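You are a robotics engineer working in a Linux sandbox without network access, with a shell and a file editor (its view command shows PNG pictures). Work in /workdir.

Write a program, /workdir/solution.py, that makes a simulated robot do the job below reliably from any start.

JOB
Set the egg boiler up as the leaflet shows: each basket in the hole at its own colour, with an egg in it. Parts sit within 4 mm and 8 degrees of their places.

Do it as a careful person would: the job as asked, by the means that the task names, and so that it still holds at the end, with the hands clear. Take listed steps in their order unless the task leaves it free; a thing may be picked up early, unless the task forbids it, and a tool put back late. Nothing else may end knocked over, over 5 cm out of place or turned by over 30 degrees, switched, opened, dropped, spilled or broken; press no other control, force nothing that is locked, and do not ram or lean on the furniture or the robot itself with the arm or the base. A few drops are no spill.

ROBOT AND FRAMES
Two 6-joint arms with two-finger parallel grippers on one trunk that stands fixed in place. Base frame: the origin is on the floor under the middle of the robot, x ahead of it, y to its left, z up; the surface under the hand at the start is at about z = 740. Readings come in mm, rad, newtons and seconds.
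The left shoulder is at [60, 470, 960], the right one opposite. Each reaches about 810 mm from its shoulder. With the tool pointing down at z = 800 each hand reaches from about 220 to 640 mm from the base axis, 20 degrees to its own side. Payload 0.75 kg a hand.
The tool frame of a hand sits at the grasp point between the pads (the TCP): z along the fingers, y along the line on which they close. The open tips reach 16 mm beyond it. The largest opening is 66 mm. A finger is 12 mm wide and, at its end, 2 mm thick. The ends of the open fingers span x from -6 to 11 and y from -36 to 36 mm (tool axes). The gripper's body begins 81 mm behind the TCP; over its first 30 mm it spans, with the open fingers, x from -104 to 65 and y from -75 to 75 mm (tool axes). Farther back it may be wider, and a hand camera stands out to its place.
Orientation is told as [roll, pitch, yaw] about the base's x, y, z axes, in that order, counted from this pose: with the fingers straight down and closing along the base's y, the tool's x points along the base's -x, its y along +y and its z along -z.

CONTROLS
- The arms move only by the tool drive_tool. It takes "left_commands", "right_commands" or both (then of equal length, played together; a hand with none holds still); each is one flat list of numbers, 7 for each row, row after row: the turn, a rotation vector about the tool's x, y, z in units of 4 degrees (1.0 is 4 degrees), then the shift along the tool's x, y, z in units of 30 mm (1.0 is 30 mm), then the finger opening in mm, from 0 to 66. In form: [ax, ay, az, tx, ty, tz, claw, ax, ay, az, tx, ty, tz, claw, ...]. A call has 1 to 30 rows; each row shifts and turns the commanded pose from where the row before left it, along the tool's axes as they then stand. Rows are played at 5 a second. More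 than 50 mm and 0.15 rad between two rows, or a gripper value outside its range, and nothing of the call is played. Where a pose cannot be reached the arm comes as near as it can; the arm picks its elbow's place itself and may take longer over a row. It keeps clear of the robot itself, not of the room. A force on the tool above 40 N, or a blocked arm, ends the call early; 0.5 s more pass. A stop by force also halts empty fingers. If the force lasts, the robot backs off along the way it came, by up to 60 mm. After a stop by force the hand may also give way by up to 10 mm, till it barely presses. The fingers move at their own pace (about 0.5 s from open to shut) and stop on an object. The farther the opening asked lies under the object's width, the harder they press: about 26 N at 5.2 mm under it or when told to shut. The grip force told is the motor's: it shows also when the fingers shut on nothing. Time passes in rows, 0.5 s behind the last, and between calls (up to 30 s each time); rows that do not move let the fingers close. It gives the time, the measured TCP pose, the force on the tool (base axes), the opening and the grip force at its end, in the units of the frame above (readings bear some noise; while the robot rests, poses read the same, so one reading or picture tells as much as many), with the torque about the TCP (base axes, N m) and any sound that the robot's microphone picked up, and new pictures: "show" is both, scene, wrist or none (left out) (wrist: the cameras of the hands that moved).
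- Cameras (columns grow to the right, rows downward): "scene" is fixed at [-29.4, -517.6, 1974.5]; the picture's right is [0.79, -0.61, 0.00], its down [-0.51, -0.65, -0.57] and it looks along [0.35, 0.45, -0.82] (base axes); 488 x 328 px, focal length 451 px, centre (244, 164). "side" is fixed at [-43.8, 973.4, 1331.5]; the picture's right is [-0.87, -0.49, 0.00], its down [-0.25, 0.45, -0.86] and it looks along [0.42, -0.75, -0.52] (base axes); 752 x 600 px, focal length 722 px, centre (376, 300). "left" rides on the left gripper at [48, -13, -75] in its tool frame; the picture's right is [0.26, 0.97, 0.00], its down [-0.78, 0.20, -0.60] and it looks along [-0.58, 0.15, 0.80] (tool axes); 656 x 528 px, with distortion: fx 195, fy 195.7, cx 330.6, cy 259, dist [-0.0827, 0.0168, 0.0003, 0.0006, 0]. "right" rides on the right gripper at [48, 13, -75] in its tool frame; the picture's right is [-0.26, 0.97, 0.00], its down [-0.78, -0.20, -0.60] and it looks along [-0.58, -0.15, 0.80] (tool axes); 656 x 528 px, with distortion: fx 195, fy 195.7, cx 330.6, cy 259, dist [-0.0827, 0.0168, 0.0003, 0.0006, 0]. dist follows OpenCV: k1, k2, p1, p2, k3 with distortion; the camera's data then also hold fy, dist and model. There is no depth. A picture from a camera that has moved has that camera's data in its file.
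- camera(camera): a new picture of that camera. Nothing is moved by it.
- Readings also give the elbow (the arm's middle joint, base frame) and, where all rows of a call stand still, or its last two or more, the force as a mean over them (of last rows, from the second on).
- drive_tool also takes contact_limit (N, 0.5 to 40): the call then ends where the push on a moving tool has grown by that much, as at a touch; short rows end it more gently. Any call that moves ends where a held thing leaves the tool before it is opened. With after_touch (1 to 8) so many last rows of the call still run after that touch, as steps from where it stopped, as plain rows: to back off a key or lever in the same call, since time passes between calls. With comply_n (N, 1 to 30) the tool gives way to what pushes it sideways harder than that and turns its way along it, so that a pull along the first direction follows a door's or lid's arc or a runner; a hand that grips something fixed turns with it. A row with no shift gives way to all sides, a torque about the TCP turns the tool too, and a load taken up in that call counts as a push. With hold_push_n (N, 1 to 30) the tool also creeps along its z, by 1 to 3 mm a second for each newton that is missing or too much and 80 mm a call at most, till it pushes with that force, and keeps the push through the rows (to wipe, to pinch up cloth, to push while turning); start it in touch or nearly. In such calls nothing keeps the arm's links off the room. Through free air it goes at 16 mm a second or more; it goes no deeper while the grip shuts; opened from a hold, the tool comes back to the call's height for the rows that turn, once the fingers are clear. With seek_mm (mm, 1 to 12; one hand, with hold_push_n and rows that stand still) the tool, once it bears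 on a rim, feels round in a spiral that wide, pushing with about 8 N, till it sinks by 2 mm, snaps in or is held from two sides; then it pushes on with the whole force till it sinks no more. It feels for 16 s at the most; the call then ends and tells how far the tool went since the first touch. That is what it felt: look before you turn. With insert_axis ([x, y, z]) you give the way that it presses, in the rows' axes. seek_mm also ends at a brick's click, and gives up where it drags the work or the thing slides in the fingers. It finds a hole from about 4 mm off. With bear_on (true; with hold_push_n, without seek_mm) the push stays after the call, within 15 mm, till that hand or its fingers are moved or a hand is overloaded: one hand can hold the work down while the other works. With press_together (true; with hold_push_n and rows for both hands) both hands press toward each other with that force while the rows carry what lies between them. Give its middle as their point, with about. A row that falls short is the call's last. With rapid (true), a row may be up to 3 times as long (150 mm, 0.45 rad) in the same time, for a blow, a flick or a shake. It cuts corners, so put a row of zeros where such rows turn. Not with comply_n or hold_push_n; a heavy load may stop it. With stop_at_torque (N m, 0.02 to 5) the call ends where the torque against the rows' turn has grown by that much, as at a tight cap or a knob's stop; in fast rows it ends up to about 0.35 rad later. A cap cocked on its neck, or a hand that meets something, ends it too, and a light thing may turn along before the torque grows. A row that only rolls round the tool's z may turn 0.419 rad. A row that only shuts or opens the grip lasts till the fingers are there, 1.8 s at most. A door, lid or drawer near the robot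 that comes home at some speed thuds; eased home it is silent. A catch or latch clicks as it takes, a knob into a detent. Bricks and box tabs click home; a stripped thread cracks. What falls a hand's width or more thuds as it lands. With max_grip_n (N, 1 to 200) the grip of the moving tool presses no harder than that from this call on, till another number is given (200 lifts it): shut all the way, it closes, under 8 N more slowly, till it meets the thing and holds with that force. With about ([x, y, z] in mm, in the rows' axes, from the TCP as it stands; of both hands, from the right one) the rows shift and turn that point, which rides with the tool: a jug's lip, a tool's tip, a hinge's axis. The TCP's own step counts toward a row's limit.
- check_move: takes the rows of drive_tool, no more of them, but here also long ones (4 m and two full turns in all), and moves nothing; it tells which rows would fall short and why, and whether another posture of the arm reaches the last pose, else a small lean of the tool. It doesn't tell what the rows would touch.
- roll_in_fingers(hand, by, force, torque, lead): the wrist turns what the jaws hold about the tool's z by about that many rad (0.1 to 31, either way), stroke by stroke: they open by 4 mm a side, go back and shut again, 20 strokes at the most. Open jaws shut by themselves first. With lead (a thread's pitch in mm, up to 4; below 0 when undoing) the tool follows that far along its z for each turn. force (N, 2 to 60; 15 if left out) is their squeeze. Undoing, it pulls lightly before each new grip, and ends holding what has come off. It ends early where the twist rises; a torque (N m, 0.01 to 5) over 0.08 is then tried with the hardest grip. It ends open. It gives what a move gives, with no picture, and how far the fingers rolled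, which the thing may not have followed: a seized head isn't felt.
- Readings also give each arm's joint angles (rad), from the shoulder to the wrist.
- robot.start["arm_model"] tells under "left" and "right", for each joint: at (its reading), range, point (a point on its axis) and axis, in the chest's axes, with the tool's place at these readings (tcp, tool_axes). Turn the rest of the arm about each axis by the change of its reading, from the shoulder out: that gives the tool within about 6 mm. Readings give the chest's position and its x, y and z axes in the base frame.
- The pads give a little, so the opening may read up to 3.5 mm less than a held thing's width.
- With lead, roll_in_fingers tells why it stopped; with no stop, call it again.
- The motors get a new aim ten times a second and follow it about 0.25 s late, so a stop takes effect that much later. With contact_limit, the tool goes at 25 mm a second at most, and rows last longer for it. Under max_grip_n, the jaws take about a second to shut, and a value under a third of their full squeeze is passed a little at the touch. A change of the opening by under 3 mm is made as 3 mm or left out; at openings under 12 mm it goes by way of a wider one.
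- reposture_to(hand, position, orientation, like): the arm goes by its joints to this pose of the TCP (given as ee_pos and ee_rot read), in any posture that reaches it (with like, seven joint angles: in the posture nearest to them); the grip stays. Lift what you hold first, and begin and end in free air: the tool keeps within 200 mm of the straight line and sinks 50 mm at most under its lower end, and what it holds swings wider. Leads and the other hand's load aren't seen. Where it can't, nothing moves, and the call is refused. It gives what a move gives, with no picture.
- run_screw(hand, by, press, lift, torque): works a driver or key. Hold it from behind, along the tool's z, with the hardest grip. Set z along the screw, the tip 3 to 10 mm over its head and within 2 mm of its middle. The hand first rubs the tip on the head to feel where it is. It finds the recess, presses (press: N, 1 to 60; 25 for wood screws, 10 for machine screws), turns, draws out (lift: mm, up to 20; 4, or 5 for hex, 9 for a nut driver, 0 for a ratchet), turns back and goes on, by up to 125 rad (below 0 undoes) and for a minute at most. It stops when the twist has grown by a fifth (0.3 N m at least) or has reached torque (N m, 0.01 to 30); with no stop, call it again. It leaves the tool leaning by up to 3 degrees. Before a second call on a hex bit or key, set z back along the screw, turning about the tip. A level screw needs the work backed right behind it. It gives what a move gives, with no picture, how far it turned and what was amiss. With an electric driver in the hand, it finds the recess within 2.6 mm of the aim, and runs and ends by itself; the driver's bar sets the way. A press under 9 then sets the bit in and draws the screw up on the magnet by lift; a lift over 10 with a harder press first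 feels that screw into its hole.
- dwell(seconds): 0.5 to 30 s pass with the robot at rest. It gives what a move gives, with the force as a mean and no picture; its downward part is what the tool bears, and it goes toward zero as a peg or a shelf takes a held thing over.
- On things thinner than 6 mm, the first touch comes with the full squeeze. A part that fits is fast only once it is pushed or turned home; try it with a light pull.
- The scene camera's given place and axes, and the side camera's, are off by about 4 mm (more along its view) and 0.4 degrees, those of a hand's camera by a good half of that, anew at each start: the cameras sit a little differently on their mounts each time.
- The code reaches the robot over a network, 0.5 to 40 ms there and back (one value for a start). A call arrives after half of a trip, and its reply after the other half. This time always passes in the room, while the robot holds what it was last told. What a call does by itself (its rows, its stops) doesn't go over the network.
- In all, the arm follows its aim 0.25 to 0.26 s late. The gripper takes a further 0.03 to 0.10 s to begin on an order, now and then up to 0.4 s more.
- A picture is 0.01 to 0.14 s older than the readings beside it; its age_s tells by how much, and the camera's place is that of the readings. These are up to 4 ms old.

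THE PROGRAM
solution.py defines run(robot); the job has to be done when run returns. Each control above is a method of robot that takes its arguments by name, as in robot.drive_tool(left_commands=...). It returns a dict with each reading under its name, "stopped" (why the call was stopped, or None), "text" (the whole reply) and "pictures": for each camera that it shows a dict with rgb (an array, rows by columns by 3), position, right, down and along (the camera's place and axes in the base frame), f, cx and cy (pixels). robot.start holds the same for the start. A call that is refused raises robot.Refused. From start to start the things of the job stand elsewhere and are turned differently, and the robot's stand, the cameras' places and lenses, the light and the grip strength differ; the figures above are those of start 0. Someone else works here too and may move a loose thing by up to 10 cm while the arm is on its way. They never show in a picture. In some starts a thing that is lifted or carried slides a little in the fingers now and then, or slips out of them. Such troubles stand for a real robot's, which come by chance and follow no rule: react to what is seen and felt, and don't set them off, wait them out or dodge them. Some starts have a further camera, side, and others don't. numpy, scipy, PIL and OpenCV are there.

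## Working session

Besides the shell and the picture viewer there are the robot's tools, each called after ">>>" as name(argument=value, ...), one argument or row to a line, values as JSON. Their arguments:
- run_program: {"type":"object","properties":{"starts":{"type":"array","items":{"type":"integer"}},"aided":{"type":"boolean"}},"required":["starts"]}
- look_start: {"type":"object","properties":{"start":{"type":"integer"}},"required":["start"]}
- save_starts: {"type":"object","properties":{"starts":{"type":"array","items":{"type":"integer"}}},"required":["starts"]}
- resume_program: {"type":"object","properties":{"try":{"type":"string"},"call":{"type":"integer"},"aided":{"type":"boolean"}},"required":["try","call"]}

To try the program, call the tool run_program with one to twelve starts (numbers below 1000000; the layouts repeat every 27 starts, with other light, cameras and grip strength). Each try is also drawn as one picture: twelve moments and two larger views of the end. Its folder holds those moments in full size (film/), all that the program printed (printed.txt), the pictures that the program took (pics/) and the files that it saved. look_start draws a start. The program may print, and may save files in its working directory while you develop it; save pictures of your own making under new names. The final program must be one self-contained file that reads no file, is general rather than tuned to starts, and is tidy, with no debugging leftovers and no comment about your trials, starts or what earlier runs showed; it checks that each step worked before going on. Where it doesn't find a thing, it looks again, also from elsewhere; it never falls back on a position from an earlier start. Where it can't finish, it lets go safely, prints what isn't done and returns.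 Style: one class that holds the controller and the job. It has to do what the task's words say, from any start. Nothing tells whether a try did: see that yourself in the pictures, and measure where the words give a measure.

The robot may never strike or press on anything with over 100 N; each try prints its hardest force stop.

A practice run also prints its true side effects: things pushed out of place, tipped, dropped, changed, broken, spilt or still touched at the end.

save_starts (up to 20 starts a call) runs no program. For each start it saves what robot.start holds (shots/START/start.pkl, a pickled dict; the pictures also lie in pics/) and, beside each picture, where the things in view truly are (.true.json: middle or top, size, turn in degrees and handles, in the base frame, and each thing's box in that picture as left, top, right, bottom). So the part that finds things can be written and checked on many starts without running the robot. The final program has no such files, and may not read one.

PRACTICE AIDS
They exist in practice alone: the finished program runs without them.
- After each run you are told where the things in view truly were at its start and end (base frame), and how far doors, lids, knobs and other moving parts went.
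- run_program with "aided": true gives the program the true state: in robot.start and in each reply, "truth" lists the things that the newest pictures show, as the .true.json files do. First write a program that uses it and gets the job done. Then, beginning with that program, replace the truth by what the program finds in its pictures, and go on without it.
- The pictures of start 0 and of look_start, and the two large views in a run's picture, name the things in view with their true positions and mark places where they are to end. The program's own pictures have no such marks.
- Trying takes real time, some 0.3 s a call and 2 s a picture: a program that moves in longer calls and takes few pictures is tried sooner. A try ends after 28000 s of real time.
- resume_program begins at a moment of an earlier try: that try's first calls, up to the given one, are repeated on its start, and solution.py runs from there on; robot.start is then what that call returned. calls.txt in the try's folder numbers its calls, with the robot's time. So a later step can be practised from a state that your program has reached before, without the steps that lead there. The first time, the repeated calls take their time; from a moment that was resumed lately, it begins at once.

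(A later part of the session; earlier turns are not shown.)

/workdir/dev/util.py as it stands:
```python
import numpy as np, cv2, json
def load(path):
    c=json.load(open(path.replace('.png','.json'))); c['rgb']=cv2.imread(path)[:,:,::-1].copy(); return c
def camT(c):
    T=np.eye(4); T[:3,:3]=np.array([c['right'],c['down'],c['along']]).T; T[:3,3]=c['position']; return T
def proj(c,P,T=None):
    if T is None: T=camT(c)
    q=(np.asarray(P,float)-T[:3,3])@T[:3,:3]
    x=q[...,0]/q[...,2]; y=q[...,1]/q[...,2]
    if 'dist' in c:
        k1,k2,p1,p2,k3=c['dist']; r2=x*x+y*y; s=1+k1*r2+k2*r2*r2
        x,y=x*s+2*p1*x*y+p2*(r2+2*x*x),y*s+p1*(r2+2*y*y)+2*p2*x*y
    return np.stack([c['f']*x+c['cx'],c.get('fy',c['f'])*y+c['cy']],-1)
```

View /workdir/v/a.png

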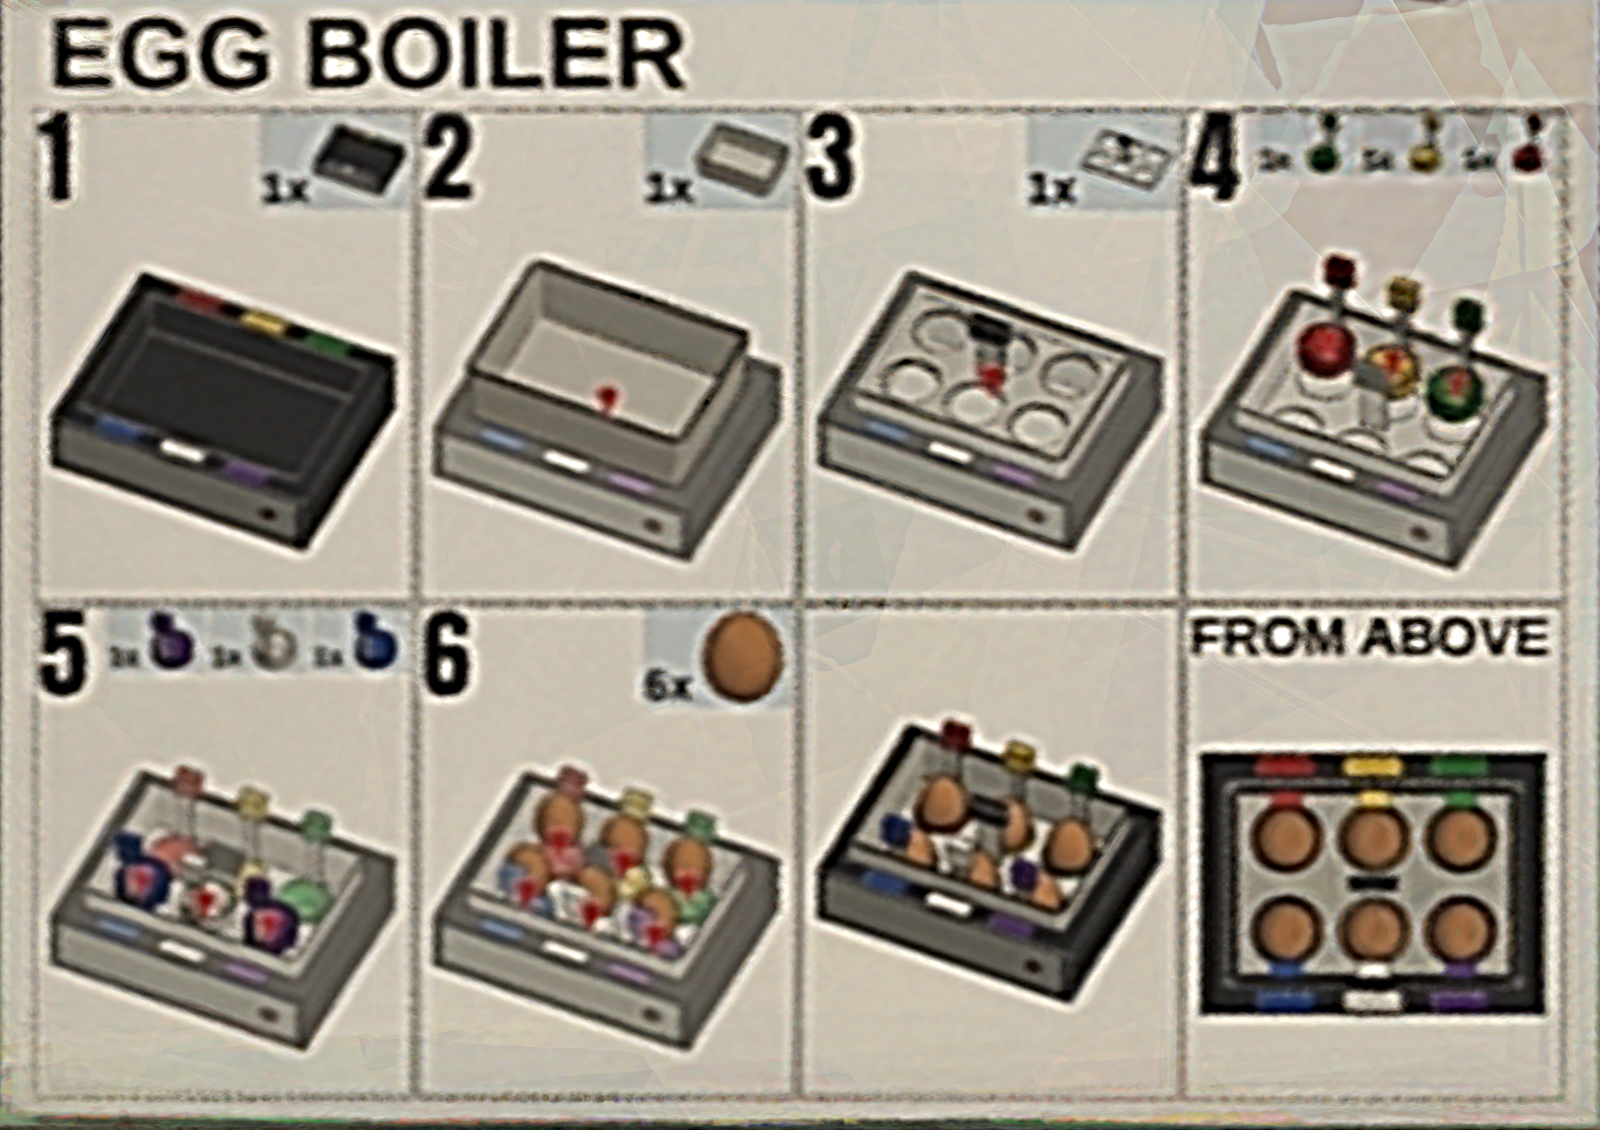

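```bash
cd /workdir; cat > dev/kin.py <<'E'
import numpy as np, pickle, time, cv2
from scipy.spatial.transform import Rotation as Rot
DOWN=np.diag([-1.,1,-1])
SH={'left':np.array([60.,470,960]),'right':np.array([60.,-470,960])}
MIRROR={'left':np.array([-1,1,1,-1,1,-1.]),'right':np.ones(6)}
LO=np.array([-3.054,-1.815,0.035,-3.054,-1.83,-3.054]);HI=np.array([3.054,1.2217,3.106,3.054,2.199,3.054])
def rz(a): c,s=np.cos(a),np.sin(a); return np.array([[c,-s,0],[s,c,0],[0,0,1.]])
def ry(a): c,s=np.cos(a),np.sin(a); return np.array([[c,0,s],[0,1.,0],[-s,0,c]])
def rx(a): c,s=np.cos(a),np.sin(a); return np.array([[1.,0,0],[0,c,-s],[0,s,c]])
def frame(R,p):
    T=np.eye(4);T[:3,:3]=R;T[:3,3]=p;return T
def fk(h,q):
    A=rz(q[0]);e=SH[h]+A@ry(q[1])@[59.55,0,300];B=A@ry(q[1]+q[2]);w=e+B[:,2]*300
    R=B@rz(q[3])@ry(q[4])@rz(q[5]);return frame(R,w+R[:,2]*199.75)
def ik(h,T):
    w=T[:3,3]-T[:3,2]*199.75-SH[h];L=np.hypot(59.55,300);b=np.arctan2(59.55,300)
    r=np.hypot(w[0],w[1]);c=(w@w-L*L-9e4)/(600*L)
    if abs(c)>.99: return None
    e=np.arccos(c);q0=np.arctan2(w[1],w[0]);q1=np.arctan2(r,w[2])-np.arctan2(300*np.sin(e),L+300*c)-b;q2=e+b
    M=(rz(q0)@ry(q1+q2)).T@T[:3,:3]
    q=np.array([q0,q1,q2,np.arctan2(M[1,2],M[0,2]),np.arccos(np.clip(M[2,2],-1,1)),np.arctan2(M[2,1],-M[2,0])])
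    return q if (q>LO+.05).all() and (q<HI-.05).all() else None
def joints(r,h): return np.array(r[h+'_joint angles'])[[0,1,3,4,5,6]]*MIRROR[h]
def readT(r,h): return frame(Rot.from_euler('xyz',r[h+'_ee_rot']).as_matrix()@DOWN,r[h+'_ee_pos'])
class Bot:
    def __init__(s,robot):
        s.r=robot;s.log=[];s.q={};s.g={'left':66,'right':66}
        s.rec('start',None,robot.start)
        for h in SH:
            s.q[h]=joints(robot.start,h);T=fk(h,s.q[h])
            s.rec('rep',h,robot.reposture_to(hand=h,position=list(T[:3,3]),orientation=list(Rot.from_matrix(T[:3,:3]@DOWN).as_euler('xyz'))))
    def rec(s,tag,h,r):
        d=dict(r);d['pictures']={c:{k:(cv2.imencode('.png',v)[1] if k=='rgb' else v) for k,v in p.items()} for c,p in r['pictures'].items()}
        if 'clock' in r: s.last=r
        s.log.append((tag,h,{k:v.copy() for k,v in s.q.items()},d));return r
    def go(s,h,q,tag='go',show=None,hold=1):
        q0=s.q[h]
        for n in range(1,200):
            Ts=[fk(h,q0+(q-q0)*k/n) for k in range(n+1)];rows=[]
            for a,b in zip(Ts,Ts[1:]):
                D=np.linalg.inv(a)@b;rows.append([*Rot.from_matrix(D[:3,:3]).as_rotvec()/np.radians(4),*D[:3,3]/30,s.g[h]])
            rows=np.array(rows)
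            if np.linalg.norm(rows[:,:3],axis=1).max()<2.1 and np.linalg.norm(rows[:,3:6],axis=1).max()<1.6: break
        rows=np.vstack([rows]+[[0,0,0,0,0,0,s.g[h]]]*hold);s.q[h]=q
        for i in range(0,len(rows),30):
            kw={h+'_commands':[float(x) for x in rows[i:i+30].ravel()]}
            if show and i+30>=len(rows): kw['show']=show
            r=s.r.drive_tool(**kw)
            if r['stopped']: print('STOP',r['stopped'])
        return s.rec(tag,h,r)
    def save(s): pickle.dump(s.log,open('log.pkl','wb'))
E
cat > dev/exp1.py <<'E'
def run(robot):
    b=Bot(robot);tr=robot.start['truth'];rng=np.random.default_rng(int(tr[0]['centre'][1]))
    boiler=np.array([t for t in tr if t['name']=='egg boiler'][0]['centre'])
    first=abs(boiler[1]-197)<1
    park={h:ik(h,frame(DOWN,[330,SH[h][1]*.9,1000])) for h in SH}
    if first:
        T=frame(rz(.27)@ry(.62)@DOWN,[540,-330,790]);b.go('right',ik('right',frame(T[:3,:3],[480,-330,930])));b.go('right',ik('right',frame(T[:3,:3],[480,-350,810])))
        for g in (66,60,54,48,42,36,30,24,18,12,6,0,66):
            for h in SH:
                b.g[h]=g;b.go(h,b.q[h],'finger','wrist',hold=3)
        b.go('right',ik('right',frame(T[:3,:3],[480,-330,960])))
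        b.go('right',ik('right',frame(DOWN,[420,-120,920])))
        for k,(p,t) in enumerate((([420,-10,900],-.9),([420,70,960],-.9))):
            b.go('left',ik('left',frame(rz(-np.pi/2-.15)@ry(t)@DOWN,p)))
            for yaw in (-1.57,-.78,0,.78,1.57,3.14):
                b.go('right',ik('right',frame(rz(yaw)@DOWN,[420,-120,920])))
                b.go('left',b.q['left'],'other','wrist');b.rec('side',None,robot.camera(camera='side'))
    for h in SH: b.go(h,park[h])
    for h,N in (('left',70),('right',40)):
        L=[]
        while len(L)<N:
            t=tr[rng.integers(len(tr))] if rng.random()<.6 else tr[rng.integers(3)]
            c=np.array(t['centre']);out=np.arctan2(*(c-SH[h])[[1,0]])+rng.normal()*.6
            R=rz(out)@ry(-rng.uniform(-.3,.9))@rz(rng.uniform(-3,3)*(1 if rng.random()<.5 else .4))@DOWN
            p=c+[*rng.normal(size=2)*50,0];p[2]=rng.uniform(890,950);p[:2]-=R[:2,2]*80
            q=ik(h,frame(R,p))
            if q is None or q[4]<.35 or abs(q[3])>1.3 or p[0]>620: continue
            L.append(q)
        while L:
            i=np.argmin([np.abs((q-b.q[h])*[3,3,3,1,1,1]).max() for q in L]);q=L.pop(i)
            if min(fk(h,b.q[h]+(q-b.q[h])*k/10)[2,3] for k in range(11))<885:
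                m=(q+b.q[h])/2;m[1]-=.2;b.go(h,m)
            b.go(h,q,'cal','wrist',hold=2)
        m=b.q[h].copy();m[1]-=.2;b.go(h,m);b.go(h,park[h])
    b.rec('scene',None,robot.camera(camera='scene'))
    b.save()
E
cat dev/kin.py dev/exp1.py > solution.py; cd dev; python3 -c "
from kin import *
for s in (0,5,8):
  r=pickle.load(open(f'../shots/{s}/start.pkl','rb'))
  for h in SH:
    q=np.array(r['arm_model'][h]['at'])[[0,1,3,4,5,6]]*MIRROR[h]
    print(fk(h,q)[:3,3]-[0,0,960],r['arm_model'][h]['tcp'],r[h+'_ee_pos'],np.round(ik(h,fk(h,q))-q,4), np.round(q/(2*np.pi/4096),2))
print(ik('right',frame(rz(.27)@ry(.62)@DOWN,[480,-350,810])),ik('left',frame(rz(-np.pi/2-.15)@ry(-.9)@DOWN,[420,-10,900])),ik('left',frame(rz(-np.pi/2-.15)@ry(-.9)@DOWN,[420,70,960])),[ik('right',frame(rz(y)@DOWN,[420,-120,920])) for y in (-1.57,3.14)], ik('right',frame(rz(.27)@ry(.62)@DOWN,[480,-330,960])))
"
```

```text
[367.97787656 195.91120593  70.72353896] [368.0, 195.9, 70.7] [367.9, 196.0, 1030.8] [ 0.  0. -0. -0.  0. -0.] [-473.32  125.84  925.47   -1.59 1007.96 -471.38]
[341.7062326  -83.76692685   9.41546053] [341.8, -83.8, 9.4] [341.9, -83.7, 969.4] [-0.  0. -0. -0.  0.  0.] [6.1315e+02 2.9184e+02 8.0953e+02 1.1000e-01 9.5767e+02 6.1008e+02]
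[307.14668635 175.82875736 119.30501038] [307.2, 175.8, 119.3] [307.2, 175.7, 1079.4] [ 0.  0.  0. -0.  0.  0.] [-5.68660e+02  6.39400e+01  9.02830e+02  3.40000e-01  1.09192e+03
 -5.67070e+02]
[272.94841453 -92.96397716 122.1352533 ] [273.0, -93.0, 122.1] [273.0, -93.1, 1082.1] [ 0.  0. -0. -0.  0.  0.] [6.8858e+02 1.8364e+02 7.3068e+02 5.7000e-01 1.1446e+03 6.8505e+02]
[363.88794898 204.47384609  50.48869236] [363.9, 204.5, 50.5] [364.0, 204.6, 1010.6] [ 0.  0.  0.  0. -0. -0.] [-4.6854e+02  1.1037e+02  9.9089e+02  8.0000e-01  9.5847e+02 -4.6604e+02]
[ 359.32496584 -671.85520244   -1.44809618] [359.4, -671.8, -1.5] [359.7, -671.6, 958.5] [ 0.  0.  0.  0. -0.  0.] [-385.82   50.4  1186.59   -1.82  829.44 -384.46]
[0.27655735 0.93564248 1.03752948 0.00390206 1.78840892 0.00617937] [-0.70360344  0.67447659  1.3554675  -1.05851917  0.87020145  1.64174412] [-0.56917     0.43802901  1.5524886  -1.02175957  0.9950591   1.67611011] [array([0.77131459, 0.55601329, 1.22850323, 0.        , 1.35707613,
       2.34131459]), array([ 0.77131459,  0.55601329,  1.22850323,  0.        ,  1.35707613,
       -2.36868541])] None
```

```bash
cd /workdir; sed -i 's/\[480,-330,930\]/[420,-340,930]/; s/\[480,-330,960\]/[420,-340,930]/; s/\[420,-10,900\]/[425,25,890]/; s/\[420,70,960\]/[425,100,960]/' dev/exp1.py; cat dev/kin.py dev/exp1.py > solution.py; cd dev; python3 -c "
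from kin import *
print(ik('right',frame(rz(.27)@ry(.62)@DOWN,[420,-340,930])))"
```

```text
[0.32873732 0.56889432 1.2999529  0.0359519  1.89173588 0.05916933]
```

>>> run_program(
  starts=[0,21,4],
  aided=true,
)

```text
start 0: the program ran to its end; ended at 377 s after 191 calls; force stops 0; side effects: none; picture: runs/005_start0/film.png
truly, at the start (base frame, mm): egg boiler middle [533.0, 197.0, 774.0], turned -82.0 degrees; water pan middle [528.0, 542.0, 775.0], turned -89.0 degrees; basket rack middle [354.0, 554.0, 786.0], turned -81.0 degrees; egg basket middle [348.0, 70.0, 791.0], turned 107.0 degrees; egg basket middle [319.0, -36.0, 791.0], turned -124.0 degrees; egg basket middle [346.0, 326.0, 791.0], turned 38.0 degrees; egg basket middle [373.0, -157.0, 791.0], turned 94.0 degrees; egg basket middle [344.0, 215.0, 791.0], turned 146.0 degrees; egg basket middle [433.0, -58.0, 791.0], turned -171.0 degrees; brown egg middle [517.0, -24.0, 772.0], turned -90.0 degrees; brown egg middle [517.0, -90.0, 772.0], turned -90.0 degrees; brown egg middle [506.0, -235.0, 768.0], turned 33.0 degrees; brown egg middle [583.0, -24.0, 772.0], turned -90.0 degrees; brown egg middle [583.0, -90.0, 772.0], turned -90.0 degrees; brown egg middle [722.0, -169.0, 768.0], turned 48.0 degrees; egg flat middle [550.0, -90.0, 749.0], turned -90.0 degrees
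truly, at the end (base frame, mm): egg boiler middle [533.0, 197.0, 774.0], turned -82.0 degrees; water pan middle [528.0, 542.0, 775.0], turned -89.0 degrees; basket rack middle [354.0, 554.0, 786.0], turned -81.0 degrees; egg basket middle [348.0, 70.0, 791.0], turned 107.0 degrees; egg basket middle [319.0, -36.0, 791.0], turned -124.0 degrees; egg basket middle [346.0, 326.0, 791.0], turned 38.0 degrees; egg basket middle [373.0, -157.0, 791.0], turned 94.0 degrees; egg basket middle [344.0, 215.0, 791.0], turned 146.0 degrees; egg basket middle [433.0, -58.0, 791.0], turned -171.0 degrees; brown egg middle [517.0, -24.0, 772.0], turned -90.0 degrees; brown egg middle [517.0, -90.0, 772.0], turned -90.0 degrees; brown egg middle [506.0, -235.0, 768.0], turned 33.0 degrees; brown egg middle [583.0, -24.0, 772.0], turned -90.0 degrees; brown egg middle [583.0, -90.0, 772.0], turned -90.0 degrees; brown egg middle [722.0, -169.0, 768.0], turned 48.0 degrees; hopper lid middle [575.0, -652.0, 756.0], turned -90.0 degrees

start 21: the program ran to its end; ended at 288 s after 122 calls; force stops 0; side effects: none; picture: runs/005_start21/film.png
truly, at the start (base frame, mm): egg boiler middle [475.0, 67.0, 774.0], turned -93.0 degrees; water pan middle [561.0, 480.0, 775.0], turned 121.0 degrees; basket rack middle [325.0, 391.0, 786.0], turned -93.0 degrees; egg basket middle [277.0, 1.0, 791.0], turned 4.0 degrees; egg basket middle [358.0, -248.0, 791.0], turned -64.0 degrees; egg basket middle [302.0, 164.0, 791.0], turned 93.0 degrees; egg basket middle [406.0, -386.0, 791.0], turned 93.0 degrees; egg basket middle [293.0, 83.0, 791.0], turned -104.0 degrees; egg basket middle [328.0, -139.0, 791.0], turned -58.0 degrees; brown egg middle [454.0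, -127.0, 772.0], turned -90.0 degrees; brown egg middle [454.0, -193.0, 772.0], turned -90.0 degrees; brown egg middle [454.0, -259.0, 772.0], turned -90.0 degrees; brown egg middle [520.0, -128.0, 772.0], turned -90.0 degrees; brown egg middle [602.0, -216.0, 768.0], turned 157.0 degrees; brown egg middle [558.0, -401.0, 768.0], turned -171.0 degrees; egg flat middle [487.0, -193.0, 749.0], turned -90.0 degrees
truly, at the end (base frame, mm): egg boiler middle [475.0, 67.0, 774.0], turned -93.0 degrees; water pan middle [561.0, 480.0, 775.0], turned 121.0 degrees; basket rack middle [325.0, 391.0, 786.0], turned -93.0 degrees; egg basket middle [277.0, 1.0, 791.0], turned 4.0 degrees; egg basket middle [358.0, -248.0, 791.0], turned -64.0 degrees; egg basket middle [302.0, 164.0, 791.0], turned 93.0 degrees; egg basket middle [406.0, -386.0, 791.0], turned 93.0 degrees; egg basket middle [293.0, 83.0, 791.0], turned -104.0 degrees; egg basket middle [328.0, -139.0, 791.0], turned -58.0 degrees; brown egg middle [454.0, -127.0, 772.0], turned -90.0 degrees; brown egg middle [454.0, -193.0, 772.0], turned -90.0 degrees; brown egg middle [454.0, -259.0, 772.0], turned -90.0 degrees; brown egg middle [520.0, -128.0, 772.0], turned -90.0 degrees; brown egg middle [602.0, -216.0, 768.0], turned 157.0 degrees; brown egg middle [558.0, -401.0, 768.0], turned -171.0 degrees; egg flat middle [487.0, -193.0, 749.0], turned -90.0 degrees

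start 4: the program ran to its end; ended at 272 s after 123 calls; force stops 0; side effects: none; picture: runs/005_start4/film.png
truly, at the start (base frame, mm): egg boiler middle [524.0, 39.0, 774.0], turned 4.0 degrees; water pan middle [689.0, 402.0, 775.0], turned 132.0 degrees; basket rack middle [383.0, 307.0, 786.0], turned 67.0 degrees; egg basket middle [318.0, -91.0, 791.0], turned -96.0 degrees; egg basket middle [426.0, -274.0, 791.0], turned 171.0 degrees; egg basket middle [319.0, 126.0, 791.0], turned -85.0 degrees; egg basket middle [312.0, -285.0, 791.0], turned -23.0 degrees; egg basket middle [329.0, 43.0, 791.0], turned -137.0 degrees; egg basket middle [413.0, -145.0, 791.0], turned 17.0 degrees; brown egg middle [517.0, -174.0, 772.0], turned -90.0 degrees; brown egg middle [517.0, -240.0, 772.0], turned -90.0 degrees; brown egg middle [582.0, -401.0, 768.0], turned -140.0 degrees; brown egg middle [652.0, -149.0, 768.0], turned -107.0 degrees; brown egg middle [712.0, -250.0, 768.0], turned 5.0 degrees; brown egg middle [659.0, -358.0, 768.0], turned -111.0 degrees; egg flat middle [550.0, -240.0, 749.0], turned -90.0 degrees
truly, at the end (base frame, mm): egg boiler middle [524.0, 39.0, 774.0], turned 4.0 degrees; water pan middle [689.0, 402.0, 775.0], turned 132.0 degrees; basket rack middle [383.0, 307.0, 786.0], turned 67.0 degrees; egg basket middle [318.0, -91.0, 791.0], turned -96.0 degrees; egg basket middle [426.0, -274.0, 791.0], turned 171.0 degrees; egg basket middle [319.0, 126.0, 791.0], turned -85.0 degrees; egg basket middle [312.0, -285.0, 791.0], turned -23.0 degrees; egg basket middle [329.0, 43.0, 791.0], turned -137.0 degrees; egg basket middle [413.0, -145.0, 791.0], turned 17.0 degrees; brown egg middle [517.0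, -174.0, 772.0], turned -90.0 degrees; brown egg middle [517.0, -240.0, 772.0], turned -90.0 degrees; brown egg middle [582.0, -401.0, 768.0], turned -140.0 degrees; brown egg middle [652.0, -149.0, 768.0], turned -107.0 degrees; brown egg middle [712.0, -250.0, 768.0], turned 5.0 degrees; brown egg middle [659.0, -358.0, 768.0], turned -111.0 degrees; egg flat middle [550.0, -240.0, 749.0], turned -90.0 degrees
```

```bash
cd /workdir; ls -la runs/005_start0 | head; df -h . | tail -1; cat runs/005*/printed.txt; cat >> dev/util.py <<'E'
import pickle
def loadlog(path):
    L=pickle.load(open(path+'/log.pkl','rb'))
    return L
def pic(d,c):
    p=dict(d['pictures'][c]); p['rgb']=cv2.imdecode(p['rgb'],1); return p
def tile(ims,n):
    ims=list(ims)
    while len(ims)%n: ims.append(ims[0]*0)
    return np.vstack([np.hstack(ims[i:i+n]) for i in range(0,len(ims),n)])
def save(name,rgb): cv2.imwrite('/workdir/v/'+name+'.png',np.ascontiguousarray(rgb[:,:,::-1]) if rgb.ndim==3 else rgb)
E
cd dev; python3 - <<'E'
from util import *
L=loadlog('../runs/005_start0')
o=[pic(d,'left')['rgb'][::-1,::-1] for t,h,q,d in L if t=='other']
f=[pic(d,'right')['rgb'] for t,h,q,d in L if t=='finger' and h=='right']
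save('a',tile([o[0],o[2],o[4],f[0],f[4],f[10]],3))
s=[cv2.resize(pic(d,'side')['rgb'][0:160,350:550],None,fx=3,fy=3,interpolation=cv2.INTER_CUBIC) for t,h,q,d in L if t=='side']
save('b',tile(s[6:],3))
E
```

```text
total 73376
drwxr-xr-x 4 agent agent     4096 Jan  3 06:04 .
drwxr-xr-x 7 agent agent     4096 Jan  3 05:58 ..
-rw-r--r-- 1 agent agent     4159 Jan  1  1970 calls.txt
drwxr-xr-x 2 agent agent     4096 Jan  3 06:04 film
-rw-r--r-- 1 agent agent  1330282 Jan  1  1970 film.png
-rw-r--r-- 1 agent agent 73760834 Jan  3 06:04 log.pkl
drwxr-xr-x 2 agent agent    12288 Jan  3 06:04 pics
-rw-r--r-- 1 agent agent        0 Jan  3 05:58 printed.txt
-rw-r--r-- 1 agent agent     5138 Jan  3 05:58 solution.py
/dev/vda        252G  1.9G   80G   3% /
```

View /workdir/v/a.png

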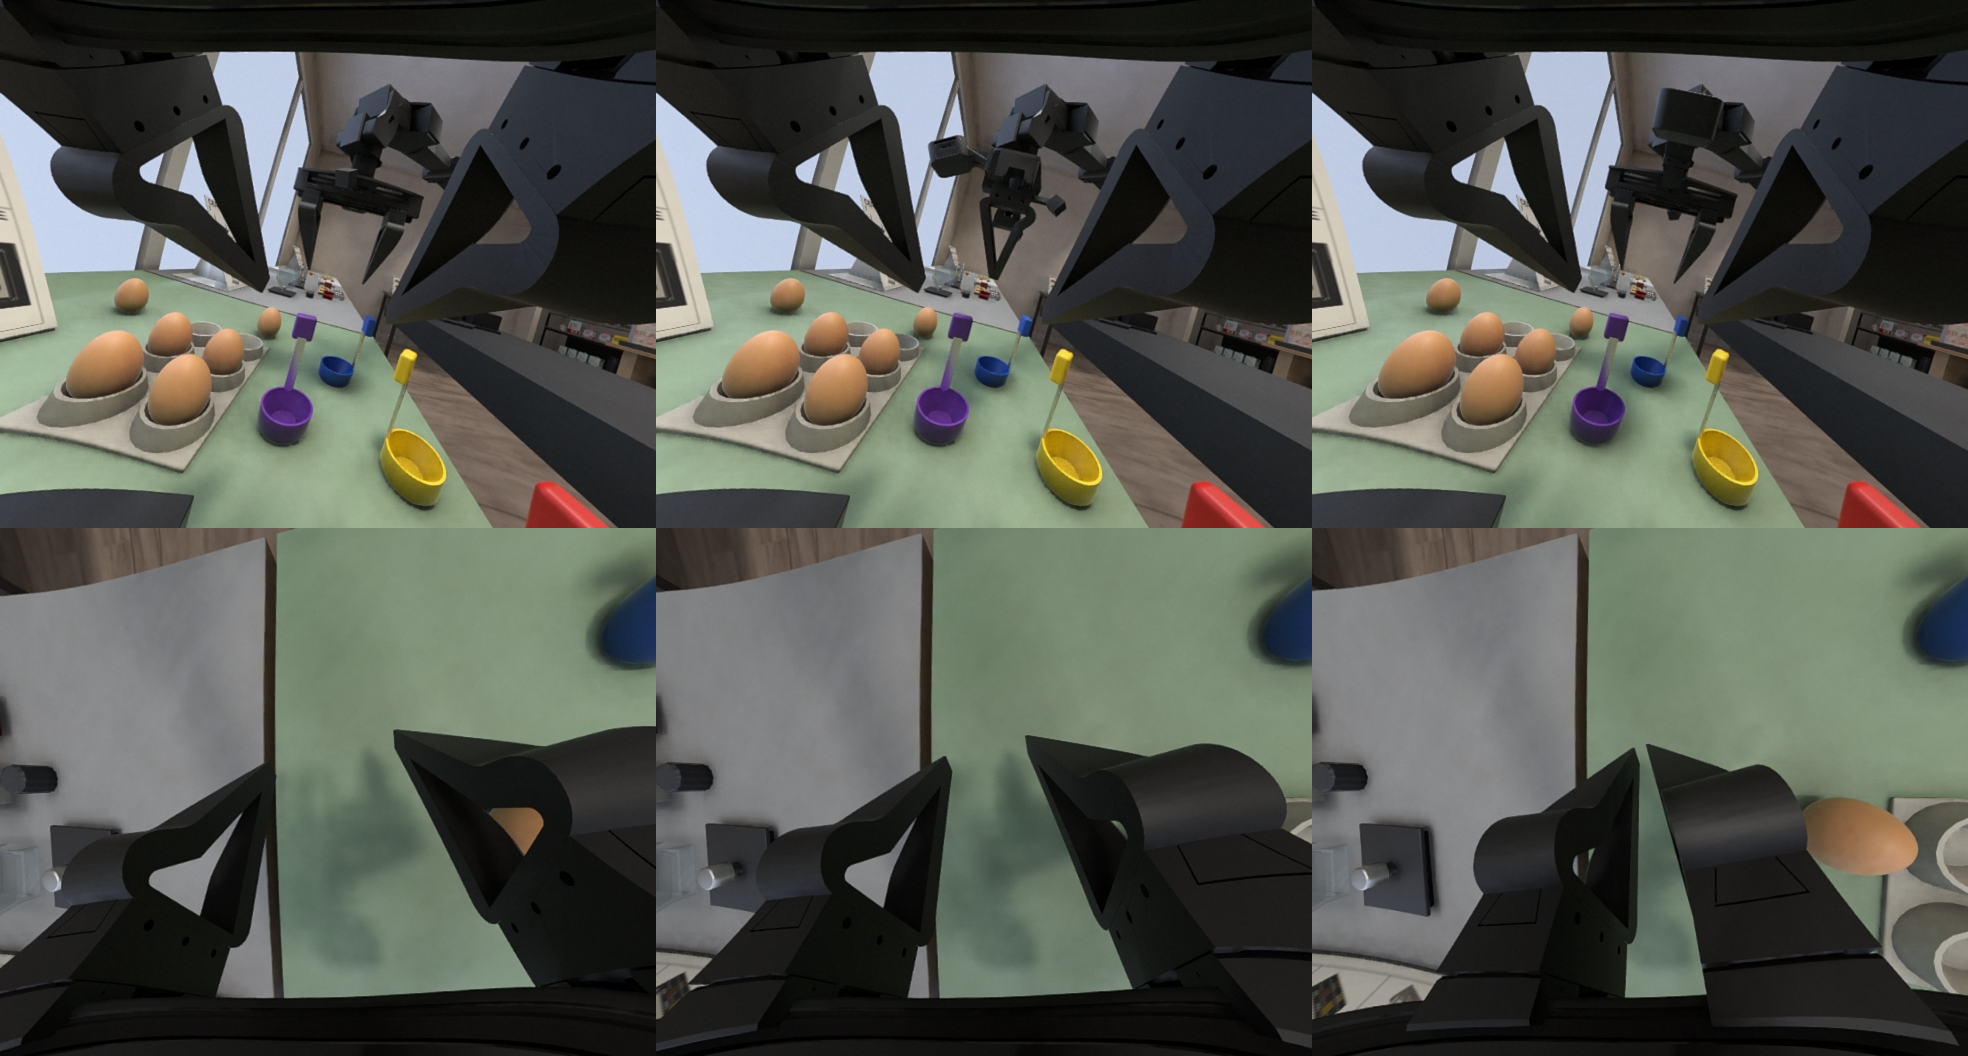

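View /workdir/v/b.png

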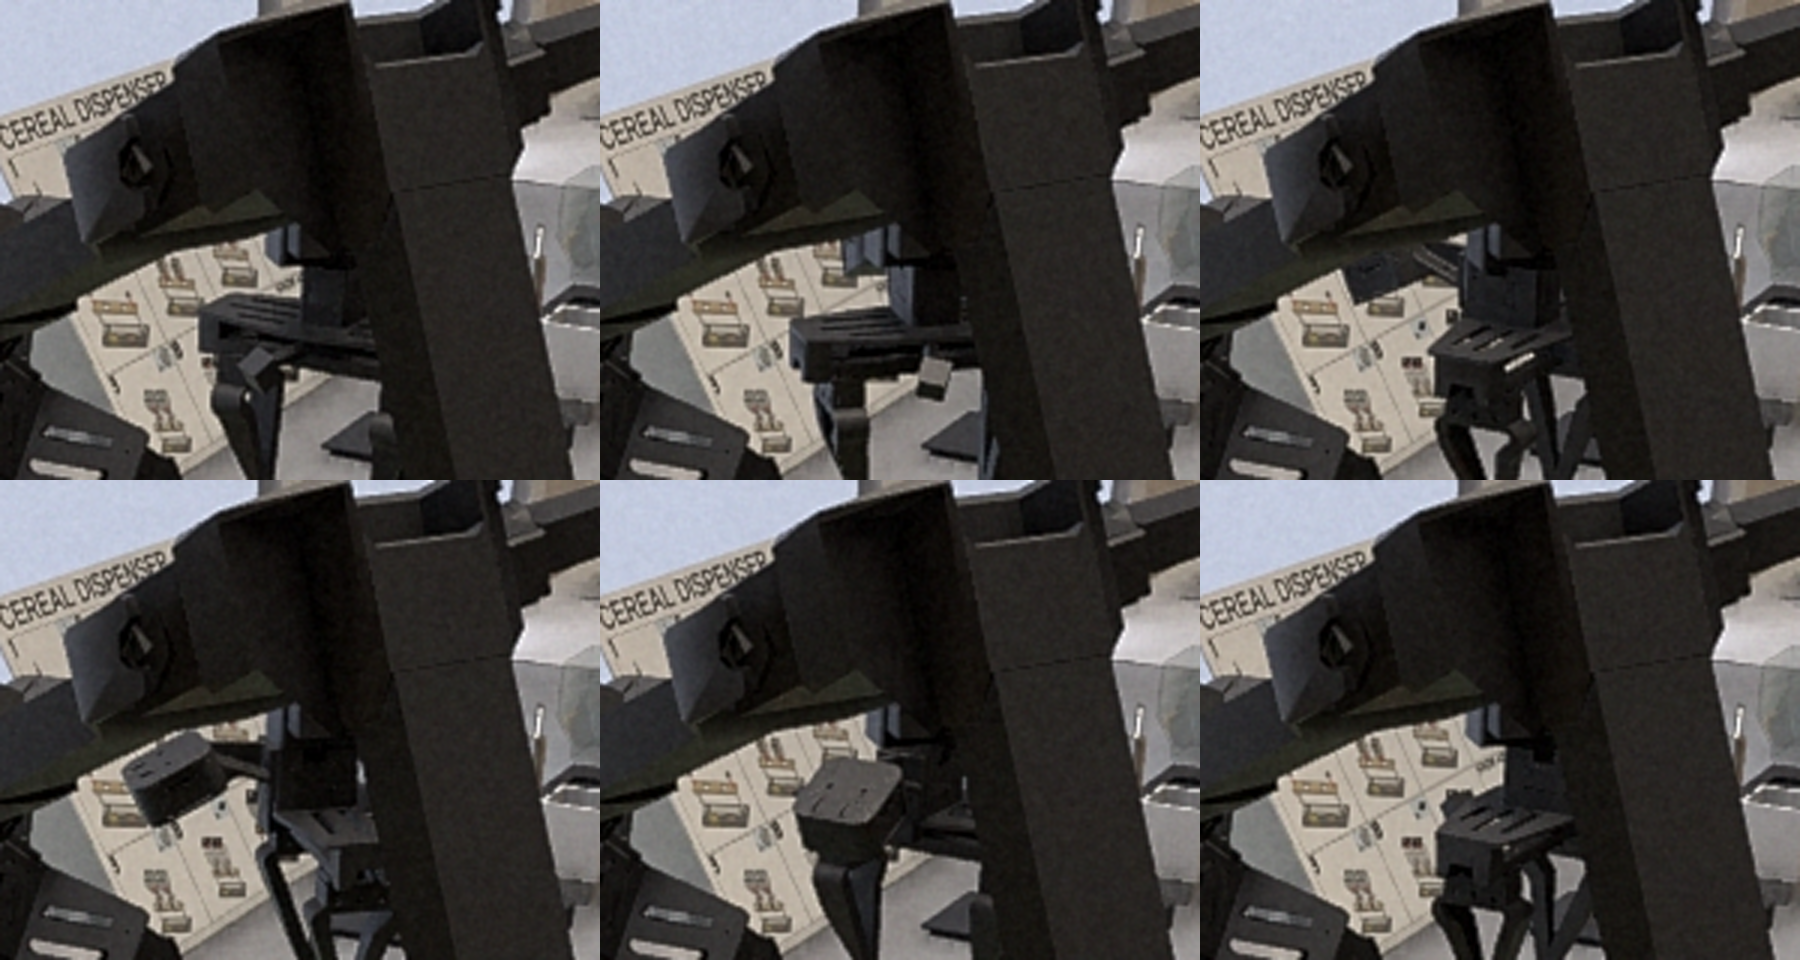

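```bash
cd /workdir/dev; cat >> util.py <<'E'
def plane(c,T,u0,u1,v0,v1,f,sc=6,gamma=1,grid=10,Tc=None):
    U,V=np.meshgrid(np.arange(u0,u1,np.sign(u1-u0)/sc),np.arange(v0,v1,np.sign(v1-v0)/sc))
    P=np.stack(np.broadcast_arrays(*f(U,V)),-1)@T[:3,:3].T+T[:3,3]
    uv=(proj(c,P,Tc)-c.get('half',0)).astype(np.float32)
    im=cv2.remap(c['rgb'],uv[...,0],uv[...,1],cv2.INTER_CUBIC)
    im=(255*(im/255.)**gamma).astype(np.uint8)
    if grid:
        o=im.copy()
        for u in np.arange(np.ceil(min(u0,u1)/grid)*grid,max(u0,u1),grid):
            x=int(abs(u-u0)*sc);cv2.line(o,(x,0),(x,9999),(255,255,0),1);cv2.putText(im,'%d'%u,(x+1,10),0,.35,(255,0,0),1)
        for v in np.arange(np.ceil(min(v0,v1)/grid)*grid,max(v0,v1),grid):
            y=int(abs(v-v0)*sc);cv2.line(o,(0,y),(9999,y),(255,255,0),1);cv2.putText(im,'%d'%v,(1,y-1),0,.35,(255,0,0),1)
        im=cv2.addWeighted(im,.7,o,.3,0)
    return im
E
python3 - <<'E'
from util import *
from kin import *
np.set_printoptions(precision=4,suppress=True)
L=loadlog('../runs/005_start0')
F=[(h,d) for t,h,q,d in L if t=='finger']
print([(d[h+'_gripper_width'],d[h+'_grasp_force']) for h,d in F if h=='right'])
for h in SH: print(h,np.mean([np.linalg.inv(readT(d,h))@camT(d['pictures'][h]) for t,hh,q,d in L if t=='cal' and hh==h],0))
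h,d=F[1];c=pic(d,h);T=readT(d,h)
a=plane(c,T,-45,45,-95,25,lambda u,v:(u,-33,v),sc=7,gamma=.5)
O=[d for t,h,q,d in L if t=='other']
ims=[a]
for k,f in ((2,lambda u,v:(u,0,v)),(0,lambda u,v:(0,u,v))):
    d=O[k];c=pic(d,'left');T=readT(d,'right')
    ims.append(plane(c,T,-130 if k else -100,100,-250,30,f,sc=3,gamma=.6,grid=20))
save('a',np.hstack(ims))
E
```

```text
[(66.0, 0.1), (60.0, 0.1), (54.1, 0.0), (48.1, 0.0), (42.1, 0.0), (36.1, 0.0), (29.9, 0.0), (23.9, 0.1), (17.9, 0.1), (12.0, 0.1), (6.0, 0.1), (0.0, 19.9), (65.8, 0.0)]
left [[  0.2568  -0.7753  -0.577   47.7763]
 [  0.9665   0.2059   0.1534 -12.9315]
 [ -0.0002  -0.5971   0.8022 -76.0868]
 [  0.       0.       0.       1.    ]]
right [[ -0.2549  -0.7757  -0.5773  47.6724]
 [  0.967   -0.2048  -0.1519  12.5958]
 [ -0.0004  -0.597    0.8023 -75.7964]
 [  0.       0.       0.       1.    ]]
```

View /workdir/v/a.png

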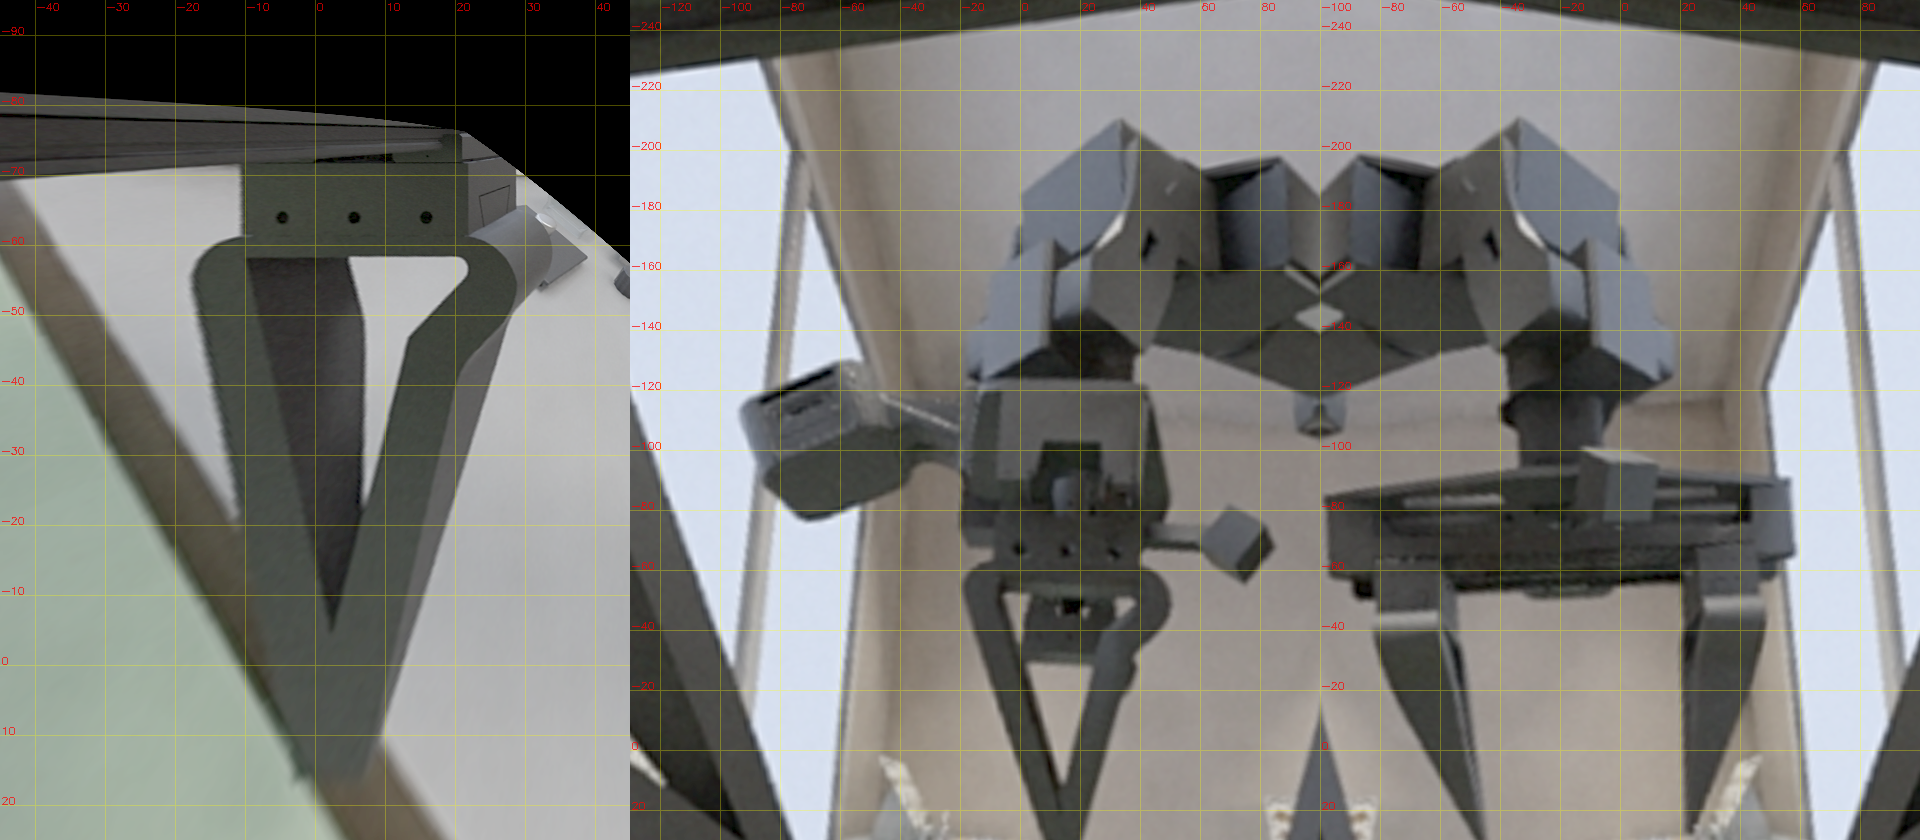

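```bash
cd /workdir/dev; python3 - <<'E'
from util import *
from kin import *
ims=[]
for run in ('005_start0','005_start21'):
  L=loadlog('../runs/'+run);tr=L[0][3]['truth']
  C=[(i,h,d) for i,(t,h,q,d) in enumerate(L) if t=='cal']
  for k in (1,2,7):
    best=[]
    for i,h,d in C:
        c=d['pictures'][h];P=np.array(tr[k]['centre']);uv=proj(c,P)
        if abs(uv[0]-330)<110 and 70<uv[1]<260 and (P-c['position'])@c['along']>0: best.append((np.linalg.norm(P-c['position']),i,h))
    best.sort();print(run,k,best[:3])
    _,i,h=best[0];ims.append(cv2.resize(pic(L[i][3],h)['rgb'][:340,110:550],None,fx=1.5,fy=1.5,interpolation=cv2.INTER_CUBIC))
  print({str(x) for t,h,q,d in L for x in d['truth'] if x['name']=='leaflet'})
save('a',tile(ims,3))
E
```

```text
005_start0 1 [(np.float64(188.30053106669664), 102, 'left'), (np.float64(200.71634213486453), 103, 'left'), (np.float64(206.95359383204732), 132, 'left')]
005_start0 2 [(np.float64(177.91135433130736), 91, 'left'), (np.float64(191.5320860848124), 98, 'left'), (np.float64(200.58359853188398), 119, 'left')]
005_start0 7 [(np.float64(219.9434927430225), 124, 'left'), (np.float64(254.99752939979632), 164, 'right'), (np.float64(255.37629099037366), 184, 'right')]
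{"{'name': 'leaflet', 'centre': [823.0, 124.0, 873.0], 'size': [420.0, 193.0, 265.0], 'yaw': -93.0, 'tilt': 0, 'foot_top_z': [740.0, 1005.0]}"}
005_start21 1 [(np.float64(197.48906298830832), 71, 'left'), (np.float64(214.8712637836898), 68, 'left'), (np.float64(217.67873116131486), 41, 'left')]
005_start21 2 [(np.float64(202.7097678948896), 34, 'left'), (np.float64(215.74661063386375), 74, 'left'), (np.float64(220.2289944580413), 53, 'left')]
005_start21 7 [(np.float64(124.83152646667428), 100, 'right'), (np.float64(171.90654437804275), 31, 'left'), (np.float64(176.28644304086455), 16, 'left')]
{"{'name': 'leaflet', 'centre': [771.0, -7.0, 873.0], 'size': [420.0, 193.0, 265.0], 'yaw': -85.0, 'tilt': 0, 'foot_top_z': [740.0, 1005.0]}"}
```

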